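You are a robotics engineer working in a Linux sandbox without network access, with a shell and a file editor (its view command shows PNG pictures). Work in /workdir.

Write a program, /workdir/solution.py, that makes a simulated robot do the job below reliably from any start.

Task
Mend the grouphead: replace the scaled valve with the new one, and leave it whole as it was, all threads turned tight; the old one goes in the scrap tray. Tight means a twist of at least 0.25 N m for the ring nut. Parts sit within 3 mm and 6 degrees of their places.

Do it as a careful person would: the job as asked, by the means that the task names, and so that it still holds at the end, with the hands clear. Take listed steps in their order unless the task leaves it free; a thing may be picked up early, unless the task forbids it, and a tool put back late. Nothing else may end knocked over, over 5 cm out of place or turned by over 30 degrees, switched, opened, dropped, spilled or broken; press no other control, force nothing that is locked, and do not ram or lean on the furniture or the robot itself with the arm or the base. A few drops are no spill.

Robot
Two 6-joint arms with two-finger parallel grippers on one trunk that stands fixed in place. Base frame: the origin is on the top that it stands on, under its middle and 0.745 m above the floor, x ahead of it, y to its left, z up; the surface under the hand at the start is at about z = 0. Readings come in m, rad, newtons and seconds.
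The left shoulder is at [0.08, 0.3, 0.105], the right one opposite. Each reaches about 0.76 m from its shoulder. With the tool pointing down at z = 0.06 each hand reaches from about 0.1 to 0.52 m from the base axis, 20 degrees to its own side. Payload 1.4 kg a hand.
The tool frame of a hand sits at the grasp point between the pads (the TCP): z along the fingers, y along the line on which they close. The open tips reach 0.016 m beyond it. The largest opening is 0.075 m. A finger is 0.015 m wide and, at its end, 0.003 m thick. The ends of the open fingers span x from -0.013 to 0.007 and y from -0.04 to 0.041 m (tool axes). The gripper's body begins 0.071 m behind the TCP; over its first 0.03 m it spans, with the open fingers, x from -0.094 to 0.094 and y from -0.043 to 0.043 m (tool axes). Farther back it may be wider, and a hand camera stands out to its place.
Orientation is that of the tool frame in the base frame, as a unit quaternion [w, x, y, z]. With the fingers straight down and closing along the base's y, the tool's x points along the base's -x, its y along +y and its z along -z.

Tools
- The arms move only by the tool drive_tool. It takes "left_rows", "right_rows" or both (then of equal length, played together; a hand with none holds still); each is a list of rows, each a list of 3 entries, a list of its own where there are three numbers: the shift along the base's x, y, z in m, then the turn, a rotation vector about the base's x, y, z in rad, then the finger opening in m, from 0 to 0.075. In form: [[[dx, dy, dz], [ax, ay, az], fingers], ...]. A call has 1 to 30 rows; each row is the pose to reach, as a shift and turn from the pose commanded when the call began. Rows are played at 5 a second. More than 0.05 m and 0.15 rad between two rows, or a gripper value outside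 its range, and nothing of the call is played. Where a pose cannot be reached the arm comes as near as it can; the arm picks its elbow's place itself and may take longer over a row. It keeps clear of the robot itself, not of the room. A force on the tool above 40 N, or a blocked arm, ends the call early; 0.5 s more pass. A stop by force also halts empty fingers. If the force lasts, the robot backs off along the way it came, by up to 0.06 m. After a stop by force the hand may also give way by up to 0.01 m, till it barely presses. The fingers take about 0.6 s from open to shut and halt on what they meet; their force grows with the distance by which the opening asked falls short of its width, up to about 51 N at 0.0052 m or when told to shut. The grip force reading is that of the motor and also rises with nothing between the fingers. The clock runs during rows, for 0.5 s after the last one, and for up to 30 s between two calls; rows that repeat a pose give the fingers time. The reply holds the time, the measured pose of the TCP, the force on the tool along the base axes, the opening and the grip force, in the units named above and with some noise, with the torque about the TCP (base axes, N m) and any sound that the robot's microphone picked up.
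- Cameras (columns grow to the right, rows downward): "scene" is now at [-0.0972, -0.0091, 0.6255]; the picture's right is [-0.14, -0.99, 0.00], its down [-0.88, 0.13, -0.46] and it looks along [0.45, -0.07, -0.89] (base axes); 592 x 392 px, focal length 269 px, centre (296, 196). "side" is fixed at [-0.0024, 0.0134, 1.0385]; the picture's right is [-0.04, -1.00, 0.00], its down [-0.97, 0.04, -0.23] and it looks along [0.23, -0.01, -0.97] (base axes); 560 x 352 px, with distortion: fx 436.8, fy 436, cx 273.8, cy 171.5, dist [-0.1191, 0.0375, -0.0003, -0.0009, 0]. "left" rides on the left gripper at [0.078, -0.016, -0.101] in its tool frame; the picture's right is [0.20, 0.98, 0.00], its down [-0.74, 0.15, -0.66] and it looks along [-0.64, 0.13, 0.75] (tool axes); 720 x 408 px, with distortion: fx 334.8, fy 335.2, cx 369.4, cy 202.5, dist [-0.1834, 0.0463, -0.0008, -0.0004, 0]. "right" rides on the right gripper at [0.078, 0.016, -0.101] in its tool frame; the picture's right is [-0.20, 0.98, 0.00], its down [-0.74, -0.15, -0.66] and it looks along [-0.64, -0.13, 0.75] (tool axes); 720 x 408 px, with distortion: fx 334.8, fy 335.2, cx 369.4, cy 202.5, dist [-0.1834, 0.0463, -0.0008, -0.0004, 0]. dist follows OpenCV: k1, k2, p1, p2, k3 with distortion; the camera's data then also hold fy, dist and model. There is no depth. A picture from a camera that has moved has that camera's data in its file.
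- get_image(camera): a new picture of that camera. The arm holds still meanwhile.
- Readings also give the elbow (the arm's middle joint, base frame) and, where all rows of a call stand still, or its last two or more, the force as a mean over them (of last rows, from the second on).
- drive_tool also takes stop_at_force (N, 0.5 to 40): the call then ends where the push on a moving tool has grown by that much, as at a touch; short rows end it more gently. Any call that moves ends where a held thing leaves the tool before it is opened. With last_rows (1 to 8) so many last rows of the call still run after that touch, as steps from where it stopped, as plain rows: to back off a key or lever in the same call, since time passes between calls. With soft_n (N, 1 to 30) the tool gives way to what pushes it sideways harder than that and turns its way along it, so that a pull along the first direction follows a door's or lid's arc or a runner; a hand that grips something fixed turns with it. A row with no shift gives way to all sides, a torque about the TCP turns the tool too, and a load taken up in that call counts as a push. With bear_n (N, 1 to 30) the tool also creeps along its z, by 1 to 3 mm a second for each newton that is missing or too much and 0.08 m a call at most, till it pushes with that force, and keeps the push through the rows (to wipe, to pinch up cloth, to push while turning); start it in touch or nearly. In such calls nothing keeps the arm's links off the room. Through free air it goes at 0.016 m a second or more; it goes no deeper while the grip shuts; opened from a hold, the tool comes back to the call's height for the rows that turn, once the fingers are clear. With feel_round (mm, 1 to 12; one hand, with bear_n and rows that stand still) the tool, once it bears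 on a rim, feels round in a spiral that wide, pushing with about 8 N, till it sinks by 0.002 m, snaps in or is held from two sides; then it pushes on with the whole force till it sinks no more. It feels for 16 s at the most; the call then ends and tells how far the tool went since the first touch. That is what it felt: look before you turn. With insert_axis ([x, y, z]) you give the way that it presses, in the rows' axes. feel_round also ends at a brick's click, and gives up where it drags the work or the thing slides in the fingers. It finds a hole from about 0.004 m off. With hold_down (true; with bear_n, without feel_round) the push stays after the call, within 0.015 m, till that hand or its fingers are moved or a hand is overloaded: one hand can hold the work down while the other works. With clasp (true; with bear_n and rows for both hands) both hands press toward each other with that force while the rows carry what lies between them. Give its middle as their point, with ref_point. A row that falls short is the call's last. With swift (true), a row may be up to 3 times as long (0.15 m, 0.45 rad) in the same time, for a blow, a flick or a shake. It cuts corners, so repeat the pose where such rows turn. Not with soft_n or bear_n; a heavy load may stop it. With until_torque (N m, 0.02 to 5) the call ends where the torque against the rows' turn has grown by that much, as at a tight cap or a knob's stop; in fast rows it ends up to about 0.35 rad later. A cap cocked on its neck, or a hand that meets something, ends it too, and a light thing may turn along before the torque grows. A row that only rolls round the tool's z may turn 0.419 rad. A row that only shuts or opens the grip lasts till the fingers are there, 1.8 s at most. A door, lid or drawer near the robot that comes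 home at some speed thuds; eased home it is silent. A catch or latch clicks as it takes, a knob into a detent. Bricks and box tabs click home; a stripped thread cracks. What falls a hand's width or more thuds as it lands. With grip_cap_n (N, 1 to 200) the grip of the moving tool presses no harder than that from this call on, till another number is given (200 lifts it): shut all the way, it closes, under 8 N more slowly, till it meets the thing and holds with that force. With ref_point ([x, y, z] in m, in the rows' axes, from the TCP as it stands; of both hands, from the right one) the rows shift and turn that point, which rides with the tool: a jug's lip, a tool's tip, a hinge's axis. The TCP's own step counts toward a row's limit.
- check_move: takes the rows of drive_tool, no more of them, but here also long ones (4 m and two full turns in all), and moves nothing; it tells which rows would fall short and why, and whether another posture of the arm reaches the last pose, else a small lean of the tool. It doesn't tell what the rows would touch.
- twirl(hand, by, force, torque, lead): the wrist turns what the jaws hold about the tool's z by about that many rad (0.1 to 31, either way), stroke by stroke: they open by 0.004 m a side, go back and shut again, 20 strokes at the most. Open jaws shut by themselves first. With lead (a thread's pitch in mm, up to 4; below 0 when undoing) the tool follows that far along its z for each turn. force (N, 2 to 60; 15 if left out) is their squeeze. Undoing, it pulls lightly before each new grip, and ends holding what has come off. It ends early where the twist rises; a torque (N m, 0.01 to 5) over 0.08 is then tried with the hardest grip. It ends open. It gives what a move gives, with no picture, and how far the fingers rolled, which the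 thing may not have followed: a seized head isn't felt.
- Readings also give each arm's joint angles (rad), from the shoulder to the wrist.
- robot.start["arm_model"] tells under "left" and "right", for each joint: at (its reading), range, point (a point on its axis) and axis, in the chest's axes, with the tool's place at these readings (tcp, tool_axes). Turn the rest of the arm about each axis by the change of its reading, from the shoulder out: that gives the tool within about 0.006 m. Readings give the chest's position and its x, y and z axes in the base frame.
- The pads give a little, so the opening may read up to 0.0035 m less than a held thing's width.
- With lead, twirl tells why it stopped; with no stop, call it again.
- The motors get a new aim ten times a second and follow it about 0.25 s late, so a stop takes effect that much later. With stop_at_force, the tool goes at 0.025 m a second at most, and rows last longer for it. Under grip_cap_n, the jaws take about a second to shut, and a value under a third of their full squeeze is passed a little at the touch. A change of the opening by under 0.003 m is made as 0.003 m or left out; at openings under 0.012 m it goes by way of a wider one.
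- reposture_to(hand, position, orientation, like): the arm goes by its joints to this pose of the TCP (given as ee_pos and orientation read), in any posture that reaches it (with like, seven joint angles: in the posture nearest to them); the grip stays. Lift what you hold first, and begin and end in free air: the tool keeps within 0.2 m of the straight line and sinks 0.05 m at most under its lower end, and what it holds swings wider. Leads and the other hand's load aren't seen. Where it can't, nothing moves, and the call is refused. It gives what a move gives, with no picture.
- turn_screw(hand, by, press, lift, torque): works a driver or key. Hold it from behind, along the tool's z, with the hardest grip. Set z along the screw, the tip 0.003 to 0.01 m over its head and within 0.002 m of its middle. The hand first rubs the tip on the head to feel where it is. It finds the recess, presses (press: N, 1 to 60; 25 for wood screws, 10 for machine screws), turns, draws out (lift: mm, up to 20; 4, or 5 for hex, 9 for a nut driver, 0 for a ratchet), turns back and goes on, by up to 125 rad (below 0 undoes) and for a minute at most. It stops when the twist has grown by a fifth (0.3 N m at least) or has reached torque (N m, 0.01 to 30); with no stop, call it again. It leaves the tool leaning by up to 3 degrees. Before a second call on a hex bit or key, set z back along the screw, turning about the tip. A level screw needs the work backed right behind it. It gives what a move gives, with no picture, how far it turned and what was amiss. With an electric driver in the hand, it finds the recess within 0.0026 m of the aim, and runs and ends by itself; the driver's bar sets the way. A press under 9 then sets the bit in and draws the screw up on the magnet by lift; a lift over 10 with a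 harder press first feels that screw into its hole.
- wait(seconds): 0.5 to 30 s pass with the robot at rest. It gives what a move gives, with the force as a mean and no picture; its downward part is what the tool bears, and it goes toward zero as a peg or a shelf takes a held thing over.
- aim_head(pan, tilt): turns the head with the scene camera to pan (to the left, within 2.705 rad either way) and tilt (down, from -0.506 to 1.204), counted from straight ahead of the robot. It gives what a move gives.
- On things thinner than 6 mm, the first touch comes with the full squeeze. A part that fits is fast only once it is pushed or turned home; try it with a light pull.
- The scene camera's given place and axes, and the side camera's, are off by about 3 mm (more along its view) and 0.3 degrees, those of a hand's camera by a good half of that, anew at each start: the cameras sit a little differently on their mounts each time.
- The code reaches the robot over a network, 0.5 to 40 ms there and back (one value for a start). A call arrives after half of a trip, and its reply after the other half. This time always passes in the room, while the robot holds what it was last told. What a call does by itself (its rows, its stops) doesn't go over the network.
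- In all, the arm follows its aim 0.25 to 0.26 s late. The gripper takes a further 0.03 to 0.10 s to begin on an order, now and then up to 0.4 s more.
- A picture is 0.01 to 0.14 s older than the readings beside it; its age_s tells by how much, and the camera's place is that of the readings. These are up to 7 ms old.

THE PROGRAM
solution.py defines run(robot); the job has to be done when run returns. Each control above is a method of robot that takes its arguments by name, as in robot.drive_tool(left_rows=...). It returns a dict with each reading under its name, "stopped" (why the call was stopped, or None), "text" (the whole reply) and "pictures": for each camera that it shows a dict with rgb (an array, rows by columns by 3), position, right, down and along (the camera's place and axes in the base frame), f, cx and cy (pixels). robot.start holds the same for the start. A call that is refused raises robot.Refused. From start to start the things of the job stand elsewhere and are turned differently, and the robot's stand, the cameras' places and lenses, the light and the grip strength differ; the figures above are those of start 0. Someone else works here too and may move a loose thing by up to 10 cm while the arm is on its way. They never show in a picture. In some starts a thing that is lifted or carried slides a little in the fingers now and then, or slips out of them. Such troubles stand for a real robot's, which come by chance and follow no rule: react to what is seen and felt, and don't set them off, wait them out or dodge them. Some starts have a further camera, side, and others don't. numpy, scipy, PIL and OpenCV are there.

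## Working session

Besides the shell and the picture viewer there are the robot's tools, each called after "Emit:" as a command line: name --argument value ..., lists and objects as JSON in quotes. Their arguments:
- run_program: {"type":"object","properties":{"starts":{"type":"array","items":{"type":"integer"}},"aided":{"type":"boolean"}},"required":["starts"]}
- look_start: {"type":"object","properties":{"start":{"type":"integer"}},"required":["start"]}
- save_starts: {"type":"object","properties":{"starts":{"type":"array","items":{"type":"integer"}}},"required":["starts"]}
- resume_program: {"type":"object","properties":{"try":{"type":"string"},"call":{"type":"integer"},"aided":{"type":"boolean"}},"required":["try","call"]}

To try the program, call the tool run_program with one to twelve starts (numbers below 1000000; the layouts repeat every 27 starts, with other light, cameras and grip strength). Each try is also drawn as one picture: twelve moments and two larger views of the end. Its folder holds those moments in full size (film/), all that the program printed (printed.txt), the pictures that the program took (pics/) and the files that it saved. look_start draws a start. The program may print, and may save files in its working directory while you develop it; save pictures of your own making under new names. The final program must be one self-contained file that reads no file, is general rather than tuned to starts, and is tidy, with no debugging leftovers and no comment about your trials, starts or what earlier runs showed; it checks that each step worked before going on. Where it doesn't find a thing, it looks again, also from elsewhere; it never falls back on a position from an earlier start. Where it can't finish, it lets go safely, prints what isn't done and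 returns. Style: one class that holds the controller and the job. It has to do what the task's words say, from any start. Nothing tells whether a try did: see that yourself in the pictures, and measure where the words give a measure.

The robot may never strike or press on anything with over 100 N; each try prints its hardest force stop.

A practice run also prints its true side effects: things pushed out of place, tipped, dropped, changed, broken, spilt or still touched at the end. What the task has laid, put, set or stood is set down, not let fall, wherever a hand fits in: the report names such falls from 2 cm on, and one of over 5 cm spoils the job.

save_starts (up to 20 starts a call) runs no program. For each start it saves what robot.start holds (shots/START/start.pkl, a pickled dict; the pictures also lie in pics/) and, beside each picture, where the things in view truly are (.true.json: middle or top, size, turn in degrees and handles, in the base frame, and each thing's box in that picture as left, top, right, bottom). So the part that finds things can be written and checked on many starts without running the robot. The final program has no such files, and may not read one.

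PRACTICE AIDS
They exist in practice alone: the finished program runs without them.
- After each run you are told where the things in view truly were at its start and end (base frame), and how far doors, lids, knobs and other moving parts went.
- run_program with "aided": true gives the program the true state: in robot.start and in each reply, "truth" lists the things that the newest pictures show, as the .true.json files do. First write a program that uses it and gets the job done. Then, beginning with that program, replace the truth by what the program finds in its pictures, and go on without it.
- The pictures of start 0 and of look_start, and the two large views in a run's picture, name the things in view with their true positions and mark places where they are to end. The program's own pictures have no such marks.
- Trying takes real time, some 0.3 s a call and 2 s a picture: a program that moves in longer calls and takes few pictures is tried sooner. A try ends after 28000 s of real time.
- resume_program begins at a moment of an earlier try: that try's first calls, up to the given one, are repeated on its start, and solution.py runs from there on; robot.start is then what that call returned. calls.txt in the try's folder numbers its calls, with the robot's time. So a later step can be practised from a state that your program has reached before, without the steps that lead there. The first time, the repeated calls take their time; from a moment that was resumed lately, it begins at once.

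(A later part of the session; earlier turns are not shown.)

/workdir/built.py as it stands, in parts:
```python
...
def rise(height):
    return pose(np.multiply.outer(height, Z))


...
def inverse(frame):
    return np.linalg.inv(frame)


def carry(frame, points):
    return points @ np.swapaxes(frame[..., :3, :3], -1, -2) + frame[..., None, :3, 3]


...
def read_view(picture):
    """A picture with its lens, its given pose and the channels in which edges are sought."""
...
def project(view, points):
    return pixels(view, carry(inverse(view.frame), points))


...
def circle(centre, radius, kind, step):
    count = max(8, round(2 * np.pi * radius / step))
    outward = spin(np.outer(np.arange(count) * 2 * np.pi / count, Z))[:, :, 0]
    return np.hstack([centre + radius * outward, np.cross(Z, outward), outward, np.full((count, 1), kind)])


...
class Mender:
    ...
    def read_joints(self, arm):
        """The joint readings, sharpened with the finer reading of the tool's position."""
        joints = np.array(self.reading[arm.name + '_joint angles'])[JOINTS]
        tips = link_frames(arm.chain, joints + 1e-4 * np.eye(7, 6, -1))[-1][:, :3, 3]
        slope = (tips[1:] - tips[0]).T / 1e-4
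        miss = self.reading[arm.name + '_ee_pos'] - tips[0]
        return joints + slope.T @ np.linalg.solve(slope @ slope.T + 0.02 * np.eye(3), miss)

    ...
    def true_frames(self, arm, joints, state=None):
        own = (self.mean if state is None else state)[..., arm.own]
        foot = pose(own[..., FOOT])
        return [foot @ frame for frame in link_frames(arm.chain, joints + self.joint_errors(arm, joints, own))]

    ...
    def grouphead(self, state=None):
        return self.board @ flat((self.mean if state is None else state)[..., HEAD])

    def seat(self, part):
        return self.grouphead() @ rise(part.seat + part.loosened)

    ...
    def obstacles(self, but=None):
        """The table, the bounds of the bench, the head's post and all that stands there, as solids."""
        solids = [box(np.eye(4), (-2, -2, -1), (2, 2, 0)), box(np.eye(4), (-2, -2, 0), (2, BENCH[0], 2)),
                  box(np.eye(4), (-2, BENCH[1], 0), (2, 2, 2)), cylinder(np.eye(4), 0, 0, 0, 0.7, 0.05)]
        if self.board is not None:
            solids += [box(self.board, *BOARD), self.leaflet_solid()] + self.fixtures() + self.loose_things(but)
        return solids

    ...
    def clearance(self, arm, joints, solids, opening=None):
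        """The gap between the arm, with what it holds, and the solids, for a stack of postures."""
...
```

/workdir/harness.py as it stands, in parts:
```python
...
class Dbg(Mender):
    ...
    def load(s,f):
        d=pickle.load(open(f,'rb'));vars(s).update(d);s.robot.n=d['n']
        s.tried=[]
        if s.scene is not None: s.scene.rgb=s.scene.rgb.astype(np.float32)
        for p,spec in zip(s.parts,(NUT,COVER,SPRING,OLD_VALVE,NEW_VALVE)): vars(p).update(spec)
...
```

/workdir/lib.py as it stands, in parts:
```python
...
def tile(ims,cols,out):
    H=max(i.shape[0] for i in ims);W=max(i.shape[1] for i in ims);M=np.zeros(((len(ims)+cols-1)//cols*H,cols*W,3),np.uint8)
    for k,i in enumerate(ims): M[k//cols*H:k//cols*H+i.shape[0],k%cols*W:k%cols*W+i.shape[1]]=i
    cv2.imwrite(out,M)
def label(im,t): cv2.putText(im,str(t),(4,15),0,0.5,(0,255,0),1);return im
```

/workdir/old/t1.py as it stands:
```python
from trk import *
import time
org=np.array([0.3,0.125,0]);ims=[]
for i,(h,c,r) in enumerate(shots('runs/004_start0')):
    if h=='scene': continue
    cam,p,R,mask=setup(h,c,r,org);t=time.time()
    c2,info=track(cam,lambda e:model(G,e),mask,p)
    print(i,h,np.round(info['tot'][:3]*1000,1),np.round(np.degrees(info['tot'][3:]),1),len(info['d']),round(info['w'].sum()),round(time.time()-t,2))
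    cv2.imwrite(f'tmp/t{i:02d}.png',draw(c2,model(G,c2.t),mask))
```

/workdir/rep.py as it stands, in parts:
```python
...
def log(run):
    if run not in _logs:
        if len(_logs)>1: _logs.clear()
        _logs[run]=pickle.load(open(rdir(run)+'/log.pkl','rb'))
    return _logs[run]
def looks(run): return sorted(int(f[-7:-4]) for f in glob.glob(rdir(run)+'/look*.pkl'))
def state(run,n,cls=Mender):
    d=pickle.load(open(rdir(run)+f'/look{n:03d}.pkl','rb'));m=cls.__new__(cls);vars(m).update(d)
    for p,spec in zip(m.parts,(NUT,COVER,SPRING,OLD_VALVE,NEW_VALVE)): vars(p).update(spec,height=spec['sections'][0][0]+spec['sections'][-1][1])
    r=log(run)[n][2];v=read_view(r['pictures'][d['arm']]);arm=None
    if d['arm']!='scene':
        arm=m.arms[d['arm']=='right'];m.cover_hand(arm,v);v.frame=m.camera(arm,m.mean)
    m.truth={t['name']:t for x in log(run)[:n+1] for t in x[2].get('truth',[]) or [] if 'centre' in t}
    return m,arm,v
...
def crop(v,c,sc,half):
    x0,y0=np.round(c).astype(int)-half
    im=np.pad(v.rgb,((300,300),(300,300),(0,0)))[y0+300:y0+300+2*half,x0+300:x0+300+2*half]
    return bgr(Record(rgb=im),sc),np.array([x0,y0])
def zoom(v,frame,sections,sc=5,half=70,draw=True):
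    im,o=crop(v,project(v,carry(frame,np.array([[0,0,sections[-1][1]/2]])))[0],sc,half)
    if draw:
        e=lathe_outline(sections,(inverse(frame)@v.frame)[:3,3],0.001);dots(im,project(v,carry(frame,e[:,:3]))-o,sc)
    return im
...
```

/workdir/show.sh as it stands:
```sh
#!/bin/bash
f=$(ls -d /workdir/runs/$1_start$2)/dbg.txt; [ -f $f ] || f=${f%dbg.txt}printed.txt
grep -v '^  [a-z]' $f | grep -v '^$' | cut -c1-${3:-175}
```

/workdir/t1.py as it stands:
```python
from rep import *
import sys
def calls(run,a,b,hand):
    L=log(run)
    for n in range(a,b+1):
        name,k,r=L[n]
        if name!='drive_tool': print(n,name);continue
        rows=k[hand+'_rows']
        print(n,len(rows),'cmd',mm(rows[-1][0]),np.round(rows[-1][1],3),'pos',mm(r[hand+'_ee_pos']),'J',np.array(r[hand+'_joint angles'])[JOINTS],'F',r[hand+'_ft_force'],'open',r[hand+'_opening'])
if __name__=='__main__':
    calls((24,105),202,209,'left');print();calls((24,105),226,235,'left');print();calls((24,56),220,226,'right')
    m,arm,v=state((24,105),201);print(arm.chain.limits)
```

```bash
cd /workdir; ./show.sh 026 126 140 | grep -v '^ plan.*none' | awk '/put_in valve cover/{f=1} f' | head -40
```

```text
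== step 325 put_in valve cover
 plan valve cover: left cost 0.24 lean 5 pitch 5 gape 0.055 tip None inhand [ 3.5  0.  38.8] 0.4s
 confirm 328 valve cover 123/153 moved [ 1.4 -0.1  0.3] before err [-0.3  0.6 -0. ] tilt 0/0 after err [1.1 0.5 0.3] tilt 0/0
   !! 334 drive_tool ['stopped in row 5 (left hand): the held thing left the tool; the commanded pose is now the measured one']
Mishap: the valve cover slipped out of the fingers
 near 342 valve cover [290. 194.  25.] merit 0.20 [293.5 146.5  37.6] err [ -70.1 -126.3    2.6] tilt 5/0 46s
 near 347 valve cover [250. 118.  25.] merit 0.71 [260.3 115.4  39.6] err [-103.3 -157.5    4.6] tilt 103/0 58s
 near 352 valve cover [380. 120.  25.] merit 0.37 [380.  117.2  39.8] err [  16.4 -155.6    4.8] tilt 13/0 53s
 near 355 valve cover [410. 120.  25.] merit 0.39 [435.  129.1  13.6] err [  71.4 -143.7  -21.4] tilt 116/0 61s
 near 361 valve cover [290. 120.  25.] merit 0.74 [261.8 116.1  41.4] err [-101.8 -156.8    6.4] tilt 104/0 61s
 near 363 valve cover [380.  90.  25.] merit 0.55 [367.4  62.3  37.7] err [   3.8 -210.6    2.7] tilt 0/0 50s
 near 368 valve cover [260. 120.  25.] merit 0.69 [263.9 116.5  41.5] err [ -99.7 -156.3    6.5] tilt 103/0 50s
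 near 371 valve cover [410.  90.  25.] merit 0.45 [389.2 121.5  29.1] err [  25.6 -151.3   -5.9] tilt 96/0 48s
 near 374 valve cover [380.  60.  25.] merit 0.33 [372.   54.4  27.8] err [   8.5 -218.5   -7.2] tilt 91/0 50s
 near 377 valve cover [410.  60.  25.] merit 0.47 [390.4  70.8  30.5] err [  26.8 -202.    -4.5] tilt 99/0 50s
 near 384 valve cover [380.  30.  25.] merit 0.45 [400.1  56.4  32.1] err [  36.5 -216.4   -2.9] tilt 95/0 62s
 near 387 valve cover [410.  30.  25.] merit 0.51 [390.3  50.   25.9] err [  26.8 -222.8   -9.1] tilt 105/0 56s
 near 390 valve cover [320.  30.  25.] merit 0.69 [337.2  50.3  49. ] err [ -26.4 -222.6   14. ] tilt 8/0 56s
 near 397 valve cover [260.  30.  25.] merit 0.75 [267.4  34.3  51. ] err [ -96.2 -238.6   16. ] tilt 92/0 59s
 near 401 valve cover [230. -30.  25.] merit 0.47 [233.2 -60.5  39.1] err [-130.3 -333.3    4.1] tilt 10/0 51s
 near 405 valve cover [290. -60.  25.] merit 0.49 [288.3 -85.8  38.3] err [ -75.3 -358.6    3.3] tilt 10/0 50s
 plan valve cover: left cost 0.44 lean 5 pitch 5 gape 0.055 tip None inhand [ 3.5  0.  38.8] 0.8s
 plan valve cover: left cost 3.33 lean 55 pitch 44 gape 0.055 tip 0.0015 inhand [-29.   -0.   24.7] 1.7s
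 plan valve cover: left cost 0.44 lean 5 pitch 5 gape 0.055 tip None inhand [ 3.5  0.  38.8] 0.8s
 plan valve cover: left cost 3.33 lean 55 pitch 44 gape 0.055 tip 0.0015 inhand [-29.   -0.   24.7] 1.6s
 plan valve cover: left cost 0.44 lean 5 pitch 5 gape 0.055 tip None inhand [ 3.5  0.  38.8] 0.8s
 plan valve cover: left cost 3.33 lean 55 pitch 44 gape 0.055 tip 0.0015 inhand [-29.   -0.   24.7] 1.6s
Mishap: no arm can move the valve cover
 near 410 valve cover [320.  30.  25.] merit 0.74 [341.8  26.8  41.2] err [ -21.8 -246.     6.2] tilt 116/0 30s
 near 416 valve cover [230. -30.  25.] merit 0.48 [233.2 -59.6  37.6] err [-130.4 -332.4    2.6] tilt 10/0 64s
 near 421 valve cover [260. 120.  25.] merit 0.72 [260.5 116.1  42.4] err [-103.  -156.7    7.4] tilt 104/0 55s
 near 427 valve cover [290. 120.  25.] merit 0.64 [268.6 117.   52.3] err [ -95.  -155.8   17.3] tilt 101/0 60s
 near 432 valve cover [290. -60.  25.] merit 0.52 [290.9 -83.3  32.1] err [ -72.7 -356.1   -2.9] tilt 95/0 62s
 near 440 valve cover [380.  30.  25.] merit 0.42 [369.5  34.9  22.8] err [   5.9 -238.   -12.2] tilt 92/0 65s
 near 442 valve cover [380.  60.  25.] merit 0.29 [373.4  34.4  26.6] err [   9.8 -238.5   -8.4] tilt 85/0 40s
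 near 445 valve cover [380.  90.  25.] merit 0.43 [372.9  79.8  27.9] err [   9.3 -193.    -7.1] tilt 100/0 41s
 near 449 valve cover [380. 120.  25.] merit 0.43 [377.7 105.7  25.4] err [  14.1 -167.1   -9.6] tilt 95/0 48s
 near 452 valve cover [410.  30.  25.] merit 0.44 [389.7  23.2  28.6] err [  26.1 -249.6   -6.4] tilt 99/0 55s
 near 454 valve cover [410.  60.  25.] merit 0.52 [390.7  75.3  29.7] err [  27.1 -197.6   -5.3] tilt 98/0 42s
 near 457 valve cover [410.  90.  25.] merit 0.44 [388.7 123.8  28.1] err [  25.1 -149.1   -6.9] tilt 95/0 46s
```

```bash
cd /workdir; ./show.sh 026 135 150 | grep -v '^ plan.*none' | awk '/put_in valve cover/{f=1} f' | grep -v '^ held' | head -40
```

```text
== step 230 put_in valve cover
 plan valve cover: left cost 0.26 lean 10 pitch 10 gape 0.055 tip None inhand [ 7.   0.  38.4] 1.0s
 confirm 233 valve cover 131/161 moved [ 0.9 -0.2  0.5] before err [0.8 0.3 0. ] tilt 0/0 after err [1.7 0.1 0.5] tilt 1/0
FAULT ('carry', 'put_in', 'valve cover')
Mishap: the valve cover slipped out of the fingers
 on_stack 250 valve cover views 2 merit 0.61 [-7.2  3.3 13.5] err [  0.7 -14.8  -8.5] tilt 1/33
 near 256 valve cover [290. 248.  25.] merit 0.11 [293.6 207.8  26.7] err [  -2.5   60.9 -103.3] tilt 95/33 52s
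 near 261 valve cover [308. -78.  25.] merit 0.32 [ 297.5 -104.    25.9] err [   1.3 -250.9 -104.1] tilt 93/33 86s
 near 264 valve cover [390. 182.  25.] merit 0.32 [379.3 174.   35.1] err [ 83.2  27.1 -94.9] tilt 6/33 71s
 near 268 valve cover [352. 316.  25.] merit 0.21 [376.7 325.1  40.4] err [ 80.6 178.2 -89.6] tilt 2/33 65s
 near 271 valve cover [320.  90.  25.] merit 0.60 [331.4  94.3  53.2] err [ 35.3 -52.6 -76.8] tilt 10/33 57s
 near 277 valve cover [290. 180.  25.] merit 0.55 [278.5 169.3  50.2] err [-17.6  22.4 -79.8] tilt 98/33 62s
 near 283 valve cover [260. 180.  25.] merit 0.48 [261.3 171.   39.7] err [-32.8  25.1 -90.3] tilt 97/33 61s
 near 286 valve cover [380. 120.  25.] merit 0.30 [378.3 131.2  25.1] err [  84.2  -13.7 -104.9] tilt 89/33 85s
 near 289 valve cover [380. 150.  25.] merit 0.41 [378.3 146.9  27.9] err [  84.1    2.  -102.1] tilt 101/33 49s
 near 297 valve cover [380.  90.  25.] merit 0.34 [379.6 100.7  24.8] err [  85.5  -44.2 -105.2] tilt 95/33 58s
 near 303 valve cover [380. 180.  25.] merit 0.39 [382.4 174.6  40. ] err [ 88.2  29.7 -90. ] tilt 3/33 59s
 near 306 valve cover [410. 120.  25.] merit 0.60 [428.4 132.2  21. ] err [ 134.2  -12.7 -109. ] tilt 9/33 58s
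 near 309 valve cover [410. 150.  25.] merit 0.48 [436.2 160.4  15.7] err [ 142.    15.5 -114.3] tilt 92/33 59s
 near 312 valve cover [410.  90.  25.] merit 0.57 [428.3 110.3  21.9] err [ 134.2  -34.5 -108.1] tilt 5/33 53s
 near 315 valve cover [410. 180.  25.] merit 0.46 [436.  197.2  19. ] err [ 141.9   52.3 -111. ] tilt 106/33 51s
 near 320 valve cover [290.   0.  25.] merit 0.31 [254.8 -18.3  39.8] err [ -39.3 -163.1  -90.2] tilt 4/33 54s
 plan valve cover: left cost 0.43 lean 10 pitch 11 gape 0.055 tip None inhand [ 7.   0.  38.4] 0.3s
 confirm 324 valve cover 95/161 moved [-4.8  0.9 -0.8] before err [  2.7 -12.8  -8.5] tilt 1/33 after err [ -2.1 -11.9  -9.4] tilt 1/33
Mishap: the fingers missed the valve cover
 on_stack 335 valve cover views 2 merit 0.67 [ 0.9 -0.6  1.6] err [ 18.1  -7.7 -20.4] tilt 2/32
== step 335 put_in ring nut
 plan ring nut: left cost 0.64 lean 5 pitch 5 gape 0.075 tip None inhand [ 1.8  0.  19.9] 0.4s
 confirm 337 ring nut 124/137 moved [1.  0.2 0.3] before err [-0.8  0.5 -0.5] tilt 0/0 after err [ 0.2  0.7 -0.2] tilt 0/0
 lower 362 ring nut n=2 miss [ 3.3  9.6 57.6] F [3.8, 3.3, 16.3]
 lower 366 ring nut n=2 miss [ 0.9 -1.  56.7] F [2.9, 1.0, 12.5]
 lower 370 ring nut n=2 miss [-0.7  0.1 57.2] F [-1.0, 1.7, 6.4]
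 lower 374 ring nut n=2 miss [ 0.1 -0.7 56.4] F [1.3, 0.3, 12.6]
Mishap: the ring nut does not go down
 lower 401 ring nut n=6 miss [11.3 16.4 36.9] F [5.9, 3.6, 12.1]
 lower 407 ring nut n=4 miss [ 2.6  2.8 32.4] F [4.3, 0.8, 12.2]
 lower 413 ring nut n=4 miss [-0.4  0.8 30.7] F [2.2, 2.3, 12.7]
 lower 417 ring nut n=2 miss [ 0.3  0.9 30.3] F [-0.7, 2.8, 9.0]
Mishap: the ring nut does not go down
 lower 444 ring nut n=6 miss [10.3 16.  37.4] F [5.2, 4.4, 6.4]
```

```bash
cd /workdir; cat > t2.py <<'E'
from rep import *
import cv2
def pic(run,n):
    r=log(run)[n][2];k=list(r['pictures'])[0];return r['pictures'][k]['rgb'][:,:,::-1].copy()
run=(26,126)
L=log(run)
print([(n,list(L[n][2]['pictures'])) for n in range(325,346) if L[n][0]=='get_image'])
sc=[n for n in range(len(L)) if L[n][0]=='get_image' and 'scene' in L[n][2]['pictures']];print(sc)
a=cv2.resize(pic(run,sc[0]),None,fx=1.6,fy=1.6);b=cv2.resize(pic(run,sc[1]),None,fx=1.6,fy=1.6)
c=cv2.resize(pic(run,sc[2]),None,fx=1.6,fy=1.6)
cv2.imwrite('v1.png',np.vstack([np.hstack([a,b]),np.hstack([c,c*0])]))
E
python t2.py; cat lib.py
```

```text
[(325, ['left']), (328, ['left']), (338, ['scene']), (340, ['left']), (342, ['left']), (345, ['left'])]
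[14, 15, 223, 338, 407, 466]
import glob,pickle,json
_src=''.join(open(f).read() for f in sorted(glob.glob('/workdir/src/*.py')));import linecache;linecache.cache['built']=(len(_src),None,_src.splitlines(True),'built');exec(compile(_src,'built','exec'))
np.set_printoptions(precision=4,suppress=True,linewidth=200)
def start(n): return pickle.load(open(f'/workdir/shots/{n}/start.pkl','rb'))
def truth(n): return {t['name']:t for f in glob.glob(f'/workdir/shots/{n}/pics/*.true.json') for t in json.load(open(f))['things'] if 'centre' in t}
def bgr(view,sc=2,g=0.75): return cv2.resize((255*(view.rgb[...,::-1]/255.)**g).astype(np.uint8),None,fx=sc,fy=sc,interpolation=cv2.INTER_CUBIC)
def dots(im,px,sc=2,col=(0,255,0)):
    for p in px:
        x,y=np.round((p+.5)*sc-.5).astype(int)
        if 0<=y<im.shape[0]-1 and 0<=x<im.shape[1]-1: im[y:y+2,x:x+2]=col
    return im
def tile(ims,cols,out):
    H=max(i.shape[0] for i in ims);W=max(i.shape[1] for i in ims);M=np.zeros(((len(ims)+cols-1)//cols*H,cols*W,3),np.uint8)
    for k,i in enumerate(ims): M[k//cols*H:k//cols*H+i.shape[0],k%cols*W:k%cols*W+i.shape[1]]=i
    cv2.imwrite(out,M)
def label(im,t): cv2.putText(im,str(t),(4,15),0,0.5,(0,255,0),1);return im
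```

View /workdir/v1.png

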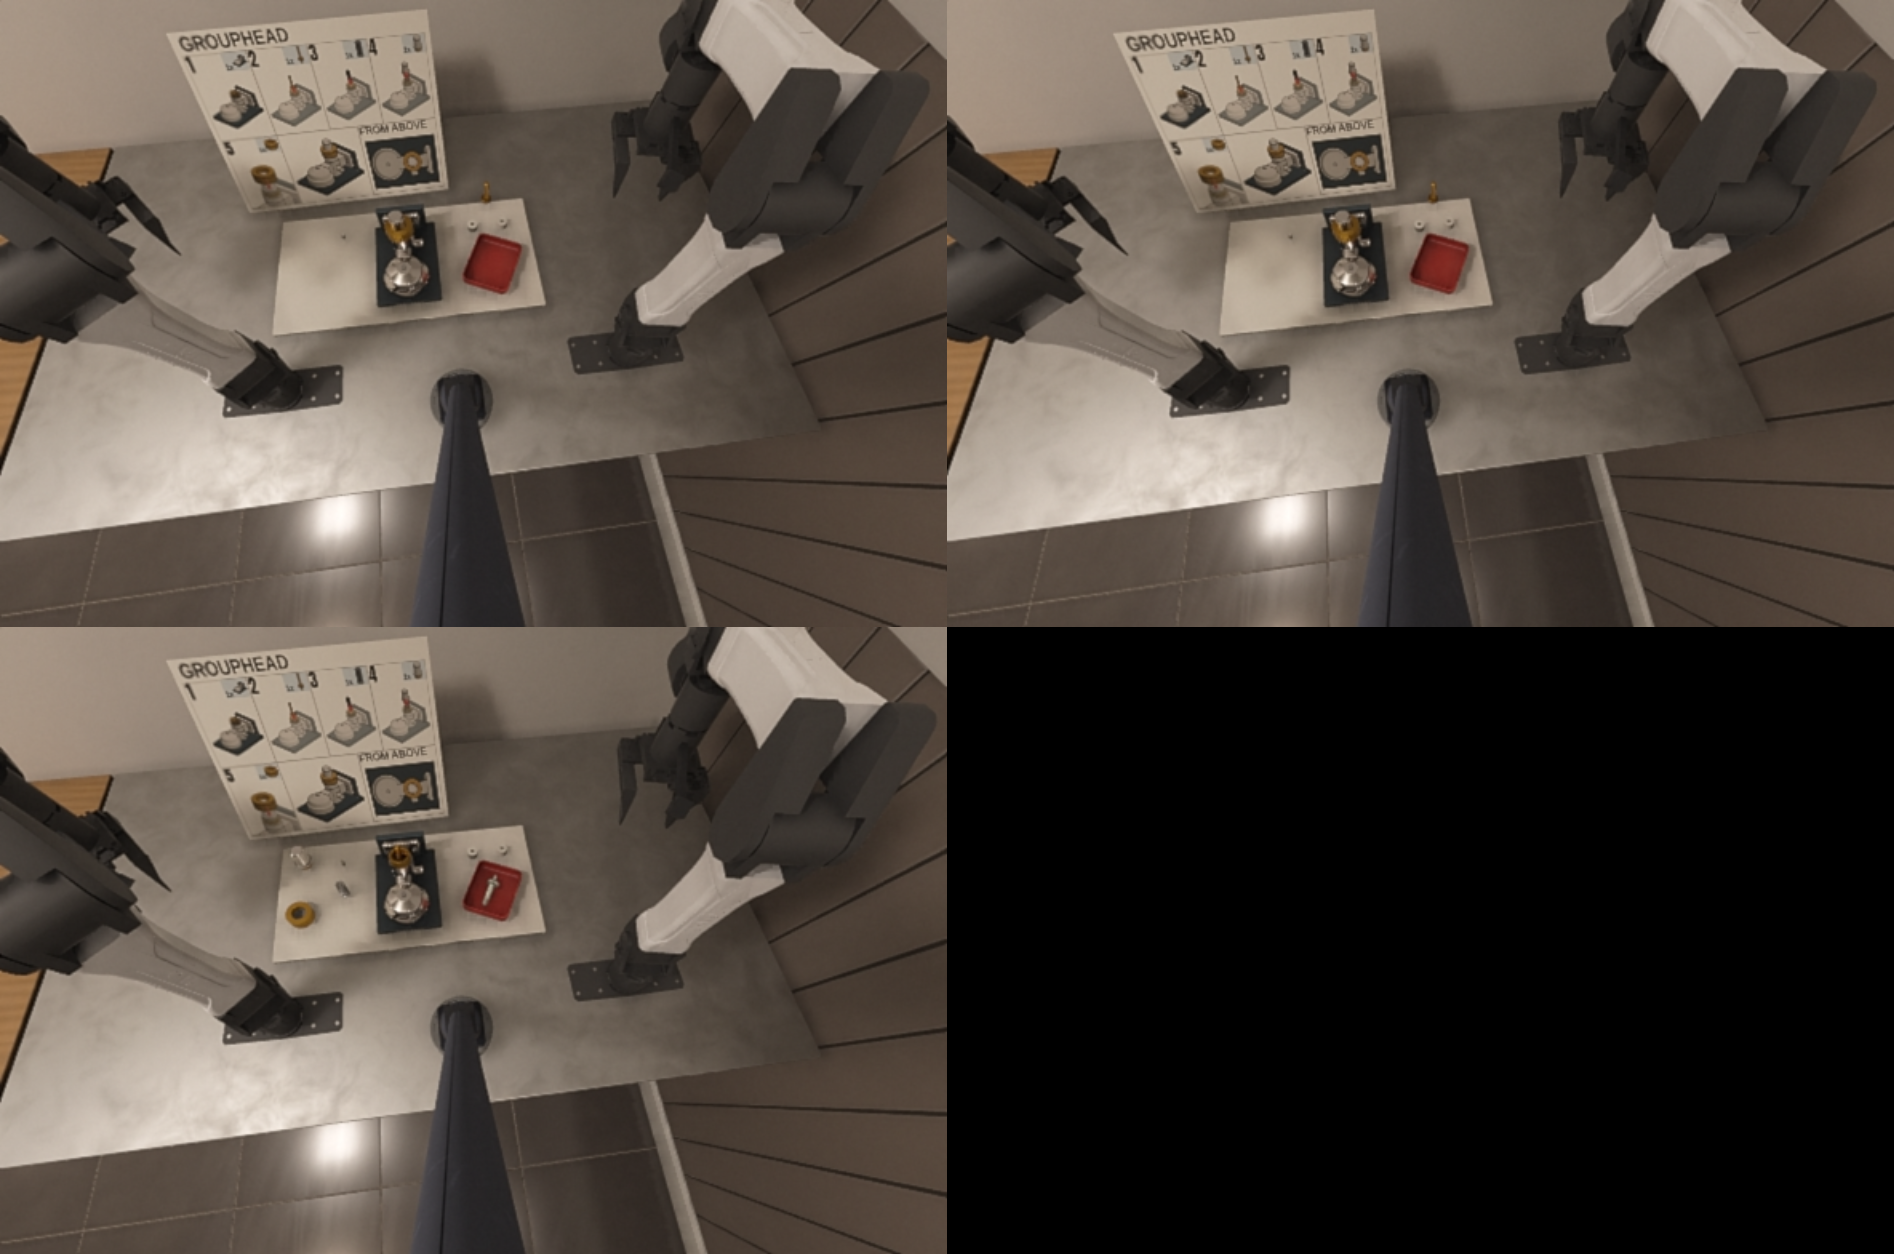

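```bash
cd /workdir; cat > t2.py <<'E'
from rep import *
run=(26,135)
print(looks(run)[-60:])
ims=[]
for n in [l for l in looks(run) if 244<l<=250 or 328<l<=335 or 345<l<356]:
    m,arm,v=state(run,n)
    if arm is None: continue
    ims.append(label(zoom(v,m.seat(m.cover)@rise(0.01),m.cover.sections,sc=3,half=90,draw=False),n))
tile(ims,3,'v1.png')
E
python t2.py
```

```text
[172, 180, 182, 197, 200, 208, 210, 230, 233, 243, 248, 250, 252, 254, 256, 259, 261, 264, 266, 268, 271, 274, 277, 280, 283, 286, 289, 292, 297, 301, 303, 306, 309, 312, 315, 318, 320, 324, 333, 335, 337, 345, 353, 377, 380, 388, 420, 423, 431, 462, 465, 473, 507, 510, 518, 551, 554, 562, 591, 593]
```

View /workdir/v1.png

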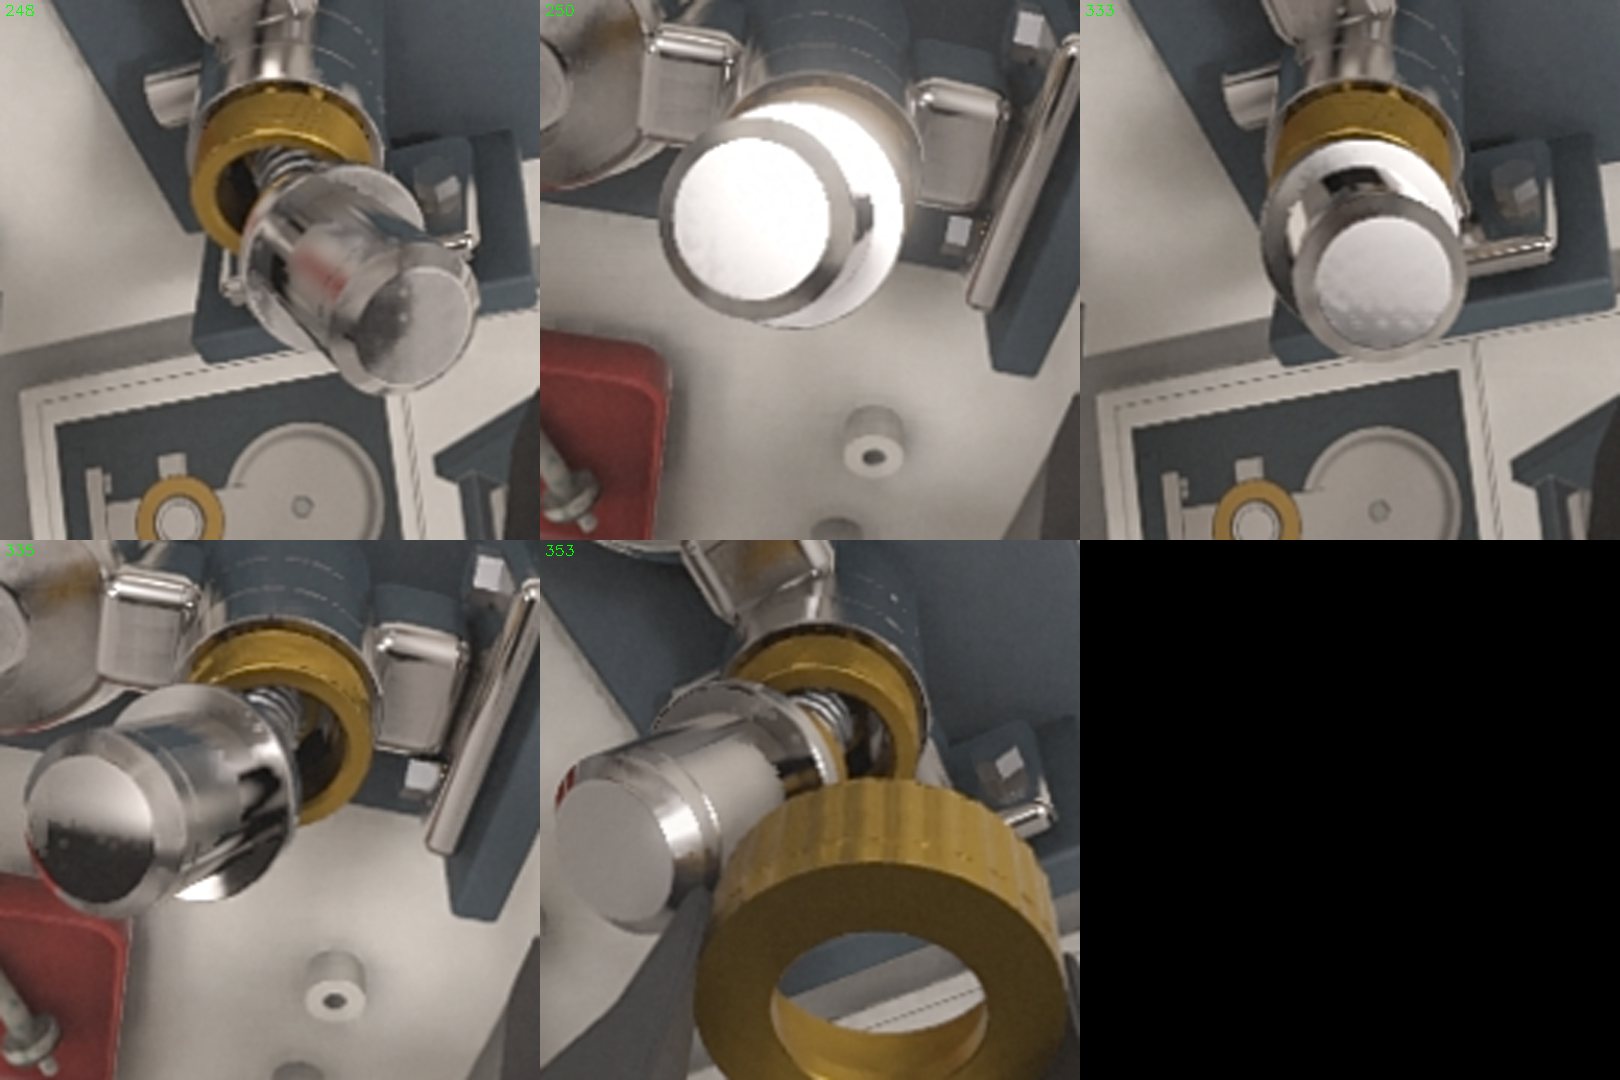

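```bash
cd /workdir; ./show.sh 026 128 170 | grep -v '^ plan.*none' | awk '/put_in valve spring/{f=1} f' | head -40; cat > t2.py <<'E'
from t1 import *
calls((26,128),344,358,'left')
E
python t2.py
```

```text
== step 229 put_in valve spring
FAULT ('head', 'put_in', 'valve spring', (0.02, 0.03, 0.15))
 plan valve spring: left cost 0.60 lean 10 pitch 10 gape 0.046 tip None inhand [ 6.8  0.  37.4] 0.9s
 confirm 231 valve spring 49/60 moved [-1.8  2.2  0. ] before err [ 0.6  0.1 -1. ] tilt 0/0 after err [-1.3  2.3 -1. ] tilt 1/0
Mishap: the grouphead is not where it was
 held 248 valve spring seen 0.44 foot [-1.6  1.4 -0.1] before err [1.1 1.1 0. ] tilt 1/0 after err [-0.1  2.2 -0. ] tilt 1/0
 held 249 valve spring seen 0.48 foot [-1.8  1.5  1.1] before err [ 0.   1.2 -0. ] tilt 1/0 after err [-1.2  2.2  1. ] tilt 4/0
 lower 256 valve spring n=3 miss [ 0.6 -0.5 43.1] F [-0.7, 0.0, 5.4]
 lower 260 valve spring n=2 miss [-0.1  0.1 42.9] F [-1.4, 0.2, 6.4]
 lower 264 valve spring n=2 miss [-0.1 -0.  43.4] F [-3.6, 2.7, 1.0]
 lower 272 valve spring n=6 miss [ 4.7 -4.5 39. ] F [-0.4, -0.4, 8.6]
 held 275 valve spring seen 0.78 foot [-0.8 -0.9  3.6] before err [-4.3  2.5 -1. ] tilt 15/24 after err [-5.2  1.7  2.5] tilt 15/24
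 held 275 valve spring seen 0.85 foot [-1.3 -1.1  3.6] before err [-4.3  2.5 -1. ] tilt 15/24 after err [-5.   1.9  2.3] tilt 17/24
 held 275 valve spring seen 0.85 foot [-1.3 -1.   3.4] before err [-4.3  2.5 -1. ] tilt 15/24 after err [-4.9  2.1  2.1] tilt 18/24
 held 275 valve spring seen 0.83 foot [-2.1 -1.8  3.9] before err [-4.3  2.5 -1. ] tilt 15/24 after err [-4.7  2.3  2.1] tilt 22/24
 held 275 valve spring seen 0.78 foot [-2.6 -2.3  4.3] before err [-4.3  2.5 -1. ] tilt 15/24 after err [-4.5  2.4  2.1] tilt 25/24
 held 275 valve spring seen 0.75 foot [-3.6 -3.3  5.5] before err [-4.3  2.5 -1. ] tilt 15/24 after err [-4.3  2.4  2.5] tilt 30/24
 held 275 valve spring seen 0.62 foot [-5.2 -5.   8.1] before err [-4.3  2.5 -1. ] tilt 15/24 after err [-4.3  2.1  3.5] tilt 38/24
Mishap: the valve spring does not go down
 held 277 valve spring seen 0.65 foot [-0.4  0.4  0.6] before err [-0.2  1.8  1.2] tilt 1/6 after err [-0.5  2.   1.8] tilt 0/6
 held 279 valve spring seen 0.65 foot [-0.1 -0.   0.3] before err [-0.6  1.8  2.1] tilt 0/7 after err [-0.7  1.8  2.4] tilt 0/7
 lower 290 valve spring n=8 miss [ 0.1 -0.2  3. ] F [3.0, -2.6, 6.2]
 on_stack 295 valve spring views 1 merit 1.00 [0. 0. 0.] err [0.1 0.8 0. ] tilt 0/0
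== step 295 put_in valve cover
 plan valve cover: left cost 0.31 lean 10 pitch 10 gape 0.055 tip None inhand [ 7.   0.  38.4] 0.3s
 confirm 298 valve cover 130/160 moved [ 1.2 -0.4  0.3] before err [0.3 1.1 0. ] tilt 0/0 after err [1.5 0.8 0.3] tilt 0/0
 held 307 valve cover seen 0.66 foot [-1.   1.1  0.2] before err [0.9 0.1 1.2] tilt 1/0 after err [0.3 0.7 1.4] tilt 2/0
 held 308 valve cover seen 0.67 foot [-0.1  0.2  0.2] before err [0.4 0.7 1.4] tilt 2/0 after err [0.3 0.8 1.6] tilt 2/0
 lower 317 valve cover n=3 miss [ 0.1 -1.3 32.4] F [2.5, -1.2, 11.0]
 lower 325 valve cover n=6 miss [ 1.1 -1.2  1.7] F [2.9, -3.7, 4.2]
 on_stack 330 valve cover views 1 merit 1.16 [ 0.6 -0.   1.9] err [1.3 1.  1.9] tilt 1/0
== step 330 put_in ring nut
 plan ring nut: left cost 0.70 lean 10 pitch 10 gape 0.075 tip None inhand [ 3.6  0.  19.7] 3.5s
 plan ring nut: right cost 1.79 lean 44 pitch 46 gape 0.075 tip None inhand [-12.5  -0.   13.2] 3.0s
 plan ring nut: left cost 6.30 lean 135 pitch 47 gape 0.075 tip None inhand [-0.7  0.  -0.7] 3.4s
 confirm 333 ring nut 135/152 moved [-1.  -0.1 -0.1] before err [-0.9  1.4  0.6] tilt 178/180 after err [-2.   1.4  0.5] tilt 179/180
 held 341 ring nut seen 0.80 foot [-0.2 -0.1  0.2] before err [-0.9  0.2  1.1] tilt 90/89 after err [-1.1  0.1  1.5] tilt 89/89
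 lower 345 ring nut n=2 miss [ 0.6 -1.  -0.1] F [-1.2, 0.7, 4.1]
 plan ring nut: left cost 3.38 lean 49 pitch 41 gape 0.075 tip None inhand [13.2  0.  11.3] 1.7s
 confirm 351 ring nut 74/137 moved [2.3 1.6 0.2] before err [-13.4   0.   -0.4] tilt 90/90 after err [-11.1   1.6  -0.2] tilt 92/90
344 2 cmd [  1.8   0.9 -11.5] [-0.01  -0.012 -0.023] pos [253.4 235.8  34.8] J [-0.415  0.122  2.456  0.918  0.864  1.025] F [-0.9, -0.5, 0.9] open 0.0473
345 2 cmd [ 0.7  0.4 -4.9] [-0.003  0.001 -0.005] pos [253.8 234.9  34.4] J [-0.417  0.136  2.457  0.916  0.85   1.021] F [-1.2, 0.7, 4.1] open 0.0471
346 2 cmd [0.3 0.7 5.2] [0.002 0.003 0.01 ] pos [253.9 235.   34.8] J [-0.417  0.134  2.456  0.916  0.85   1.021] F [-0.6, -1.3, -1.9] open 0.0471
347 2 cmd [0. 0. 0.] [0. 0. 0.] pos [254.  235.2  34.8] J [-0.417  0.134  2.456  0.916  0.85   1.021] F [-0.5, -0.1, -0.9] open 0.0651
348 5 cmd [ 1.2  0.5 44.3] [ 0.004 -0.009 -0.   ] pos [255.2 235.7  76.5] J [-0.417  0.012  2.375  1.112  0.85   1.025] F [0.8, 1.1, -2.8] open 0.0651
349 15 cmd [  3.   14.8 124.7] [ 0.798 -1.033 -1.126] pos [262.2 249.9 202.4] J [ 0.026 -0.461  1.906  1.237  1.356  0.222] F [0.3, 1.5, -0.3] open 0.075
350 17 cmd [ -13.6  -31.8 -133.6] [ 1.063  0.759 -1.58 ] pos [247.5 215.   71. ] J [ 0.867  0.344  1.951  1.4    1.984 -0.55 ] F [-0.1, 0.6, 0.3] open 0.075
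351 get_image
352 3 cmd [  5.3  -1.4 -18.7] [ 0.009 -0.019  0.034] pos [249.8 216.2  56.3] J [ 0.855  0.408  1.955  1.368  1.99  -0.538] F [-1.0, 0.3, 0.9] open 0.075
353 4 cmd [  0.   -0.3 -25. ] [-0.002 -0.005  0.004] pos [250.6 214.5  50.5] J [ 0.857  0.41   1.963  1.339  1.99  -0.536] F [-1.1, 0.4, 6.6] open 0.075
354 2 cmd [-1.   1.1 -0.6] [-0. -0. -0.] pos [250.9 214.3  49.1] J [ 0.857  0.408  1.969  1.328  1.99  -0.536] F [-1.9, 1.4, 6.7] open 0.075
355 2 cmd [-8.9  4.2 -4.1] [0.003 0.038 0.066] pos [246.7 213.5  46.3] J [ 0.855  0.408  1.972  1.323  1.969 -0.51 ] F [-4.0, 1.1, 7.2] open 0.075
356 2 cmd [5.1 0.8 1.8] [ 0.012 -0.025 -0.021] pos [248.3 214.3  46.8] J [ 0.855  0.408  1.974  1.321  1.979 -0.508] F [-3.2, 1.9, 7.7] open 0.075
357 2 cmd [ 0.9 -0.3 -0. ] [-0.002  0.012 -0.016] pos [248.8 214.4  46.8] J [ 0.855  0.408  1.974  1.321  1.979 -0.518] F [-3.6, 0.7, 7.4] open 0.075
358 2 cmd [-0.7 -0.1 -0. ] [ 0.001 -0.01   0.012] pos [248.3 214.5  46.1] J [ 0.855  0.41   1.976  1.319  1.981 -0.511] F [-3.6, 1.2, 7.4] open 0.075
```

```bash
cd /workdir; grep -h on_stack runs/02[456]_start*/dbg.txt | awk '{print $3,$4,"views",$6,$8}' | sort | awk '{k=$1" "$2" "$4; a[k]=a[k]" "$5} END{for(k in a) print k":"a[k]}'
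```

```text
ring nut 1: 0.82 0.84 0.85 0.87 0.88 0.90 0.91 0.92 0.93 0.94 0.94 0.96 0.96 0.97 0.97 0.98 0.99 1.00 1.01 1.01 1.02 1.02 1.03 1.04 1.04 1.04 1.05 1.05 1.06 1.06 1.07 1.08
ring nut 2: 1.14 1.29 1.32
valve spring 1: 0.41 1.00 1.00 1.00 1.00 1.00 1.00 1.00 1.00 1.00 1.00 1.00 1.00 1.00 1.00 1.00 1.00 1.00 1.00 1.00 1.00 1.00 1.00 1.00 1.00 1.00 1.00 1.00 1.00 1.00 1.00 1.00 1.00 1.00 1.00
valve spring 2: 0.39 1.00 1.00 1.00 1.00
valve cover 1: 0.86 0.90 0.91 0.94 0.95 0.96 0.96 0.98 0.99 1.01 1.03 1.05 1.05 1.05 1.05 1.06 1.06 1.07 1.07 1.08 1.08 1.08 1.08 1.09 1.10 1.10 1.11 1.12 1.14 1.14 1.15 1.16 1.17 1.18
valve cover 2: 0.61 0.67 0.92 0.97 1.10 1.10 1.16 1.20 1.20 1.20 1.24 1.27 1.29
scaled valve 2: 1.21 1.23 1.24
new valve 1: 0.35 0.41 0.43 0.48 0.52 0.56 0.56 0.57 0.58 0.60 0.60 0.63 0.63 0.64 0.65 0.66 0.66 0.67 0.69 0.70 0.70 0.72 0.72 0.73 0.73 0.74 0.74 0.75 0.76 0.77 0.78 0.79 0.80 0.81 0.94
new valve 2: 0.71 0.76 0.78 0.79 0.83 0.84 0.85 0.87 0.87 0.89 0.89 0.92 0.93 0.93 0.95 0.95 0.97 0.98 1.02 1.02
```

```bash
cd /workdir; cat > t2.py <<'E'
from t1 import *
run=(26,128)
m,arm,v=state(run,351)
L=log(run)
print([l for l in L[353][2]['text'].split('\n') if 'lean' in l])
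m.reading=L[353][2];j=m.read_joints(arm)
F=m.true_frames(arm,j)
for f in F: print(mm(f[:3,3]))
print(F[-1]);print('head',mm(m.grouphead()[:3,3]),m.grouphead()[:2,0]);print(arm.chain.offsets,arm.chain.tool)
for k,s in enumerate(m.obstacles(but=m.nut)):
    g=m.clearance(arm,j,[s],OPEN)
    if g<0.04: print(k,mm(inverse(s[0])[:3,3]),mm(s[1]),mm(g))
print(mm(m.nut.frame[:3,3]))
E
python t2.py; grep -n -i "leant" -r runs/026_start128/*.txt | head -3; ls runs/026_start128/film
```

```text
['the left forearm leant on something, up to 19 N']
[ 66.7 298.9  63.5]
[ 79.9 283.9 104.4]
[150.  204.1 346.1]
[290.4  44.1 210.7]
[262.7  75.7 149.7]
[262.6  75.7 149.7]
[258.5 219.4  55.3]
[[-0.0281  0.9995 -0.0176  0.2585]
 [ 0.7439  0.0326  0.6675  0.2194]
 [ 0.6677  0.0057 -0.7444  0.0553]
 [ 0.      0.      0.      1.    ]]
head [350.2  26.8   0. ] [1.     0.0016]
[[ 0.06    0.2999  0.0642]
 [ 0.02    0.      0.0409]
 [-0.      0.      0.2641]
 [-0.06    0.      0.245 ]
 [ 0.      0.      0.074 ]
 [ 0.      0.     -0.    ]] [[ 1.      0.     -0.      0.044 ]
 [-0.      0.     -1.     -0.1662]
 [-0.      1.      0.      0.0001]
 [ 0.      0.      0.      1.    ]]
0 [   0.    0. -500.] [2000. 2000.  500.] 30.9
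4 [334.9  26.6   6. ] [125. 250.   6.] 18.9
6 [327.7  26.8  19.3] [87.6 60.   7.4] 17.9
11 [290.2  26.7  45. ] [44. 25.] 16.7
[255.5 235.1  35.6]
runs/026_start128/dbg.txt:179:   !! 353 drive_tool ['the left forearm leant on something, up to 19 N']
runs/026_start128/dbg.txt:180:   !! 354 drive_tool ['the left forearm leant on something, up to 18 N']
runs/026_start128/dbg.txt:181:   !! 355 drive_tool ['the left forearm leant on something, up to 17 N']
00_0s.png
01_26s.png
02_74s.png
03_120s.png
04_169s.png
05_233s.png
06_329s.png
07_466s.png
08_646s.png
09_701s.png
10_822s.png
11_937s.png
```

```bash
cd /workdir; grep -l "leant" runs/*/dbg.txt runs/*/printed.txt 2>/dev/null; cp solution.py faults_stub.py; cat > solution.py <<'E'
def run(robot):
    robot.get_image(camera='scene');robot.get_image(camera='right')
    try: robot.get_image(camera='side')
    except Exception as e: print(e)
E
```

```text
runs/026_start128/dbg.txt
runs/026_start128/printed.txt
```

Emit:
resume_program --try "runs/026_start128" --call 354

```text
start 128: the program ran to its end; ended at 643 s after 3 calls; force stops 0; side effects: group cover is still touched; picture: runs/027_start128/film.png
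truly, at the start (base frame, m): new valve middle [0.38, -0.209, 0.043], turned -97.0 degrees; valve cover middle [0.35, 0.025, 0.108], turned -90.0 degrees; ring nut middle [0.35, 0.025, 0.096], turned -90.0 degrees; scrap tray top [0.328, -0.117, 0.016], turned -76.0 degrees; scrap tray middle [0.328, -0.117, 0.023], turned 104.0 degrees; spare grouphead middle [0.328, 0.025, 0.055], turned -90.0 degrees; white parts board middle [0.335, 0.025, 0.014], turned -90.0 degrees; grouphead leaflet middle [0.608, 0.036, 0.133], turned -88.0 degrees
truly, at the end (base frame, m): valve cover middle [0.35, 0.024, 0.108], turned -90.0 degrees; ring nut middle [0.269, 0.224, 0.036], turned -180.0 degrees; scaled valve middle [0.331, -0.115, 0.025], turned -111.0 degrees; scrap tray top [0.328, -0.117, 0.016], turned -76.0 degrees; spare grouphead middle [0.328, 0.025, 0.054], turned -90.0 degrees; white parts board middle [0.335, 0.025, 0.014], turned -90.0 degrees; scrap tray middle [0.328, -0.117, 0.023], turned 104.0 degrees; grouphead leaflet middle [0.608, 0.036, 0.133], turned -88.0 degrees
```

View /workdir/runs/027_start128/film.png

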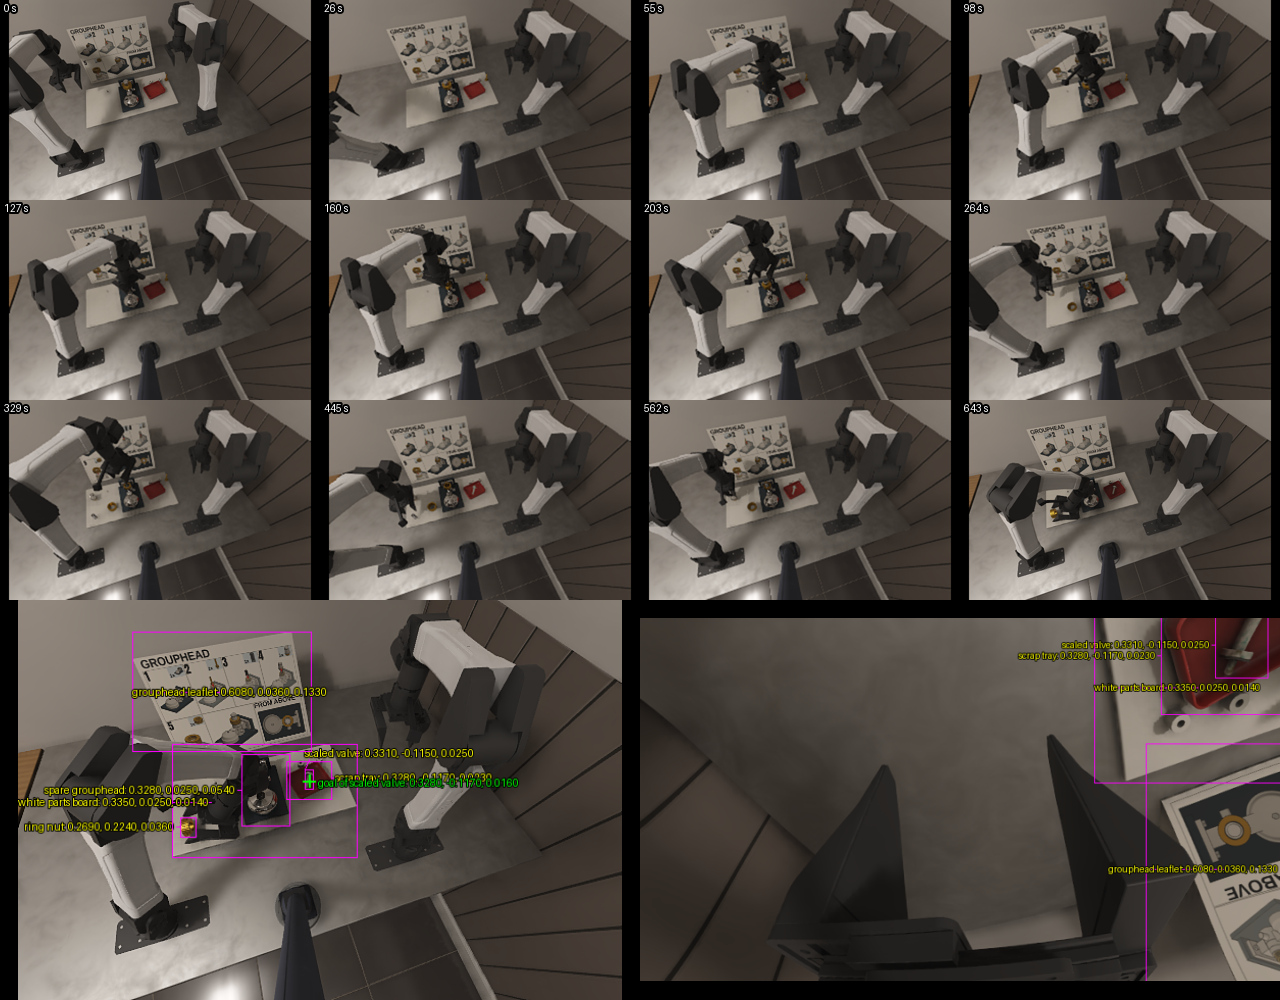

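```bash
cd /workdir; ls runs/027_start128 runs/027_start128/pics runs/027_start128/film; cat runs/027_start128/printed.txt
```

```text
runs/027_start128:
calls.txt
film
film.png
pics
printed.txt
solution.py

runs/027_start128/film:
00_0s.png
01_26s.png
02_55s.png
03_98s.png
04_127s.png
05_160s.png
06_203s.png
07_264s.png
08_329s.png
09_445s.png
10_562s.png
11_643s.png

runs/027_start128/pics:
400_scene.json
400_scene.png
401_right.json
401_right.png
402_side.json
402_side.png
```

```bash
cd /workdir; cat > t2.py <<'E'
from t1 import *
run=(26,128)
m,arm,v=state(run,351)
L=log(run)
m.reading=L[354][2];j=m.read_joints(arm)
F=m.true_frames(arm,j)
ims=[]
for f,sc in (('400_scene',5),('402_side',4)):
    d=json.load(open(f'runs/027_start128/pics/{f}.json'));d=d.get('camera',d);d['rgb']=cv2.imread(f'runs/027_start128/pics/{f}.png')[:,:,::-1]
    v=read_view(d)
    im,o=crop(v,project(v,np.array([[0.27,0.1,0.15]]))[0],sc,450//sc)
    for f in F[2:]:
        p=(project(v,f[None,:3,3])[0]-o)*sc;cv2.circle(im,tuple(p.astype(int)),5,(0,255,0),-1)
    p=(project(v,carry(m.grouphead(),0.131*Z[None]))[0]-o)*sc;cv2.circle(im,tuple(p.astype(int)),5,(0,0,255),-1)
    ims.append(im)
tile(ims,2,'v1.png')
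E
python t2.py
```

```text
(no output)
```

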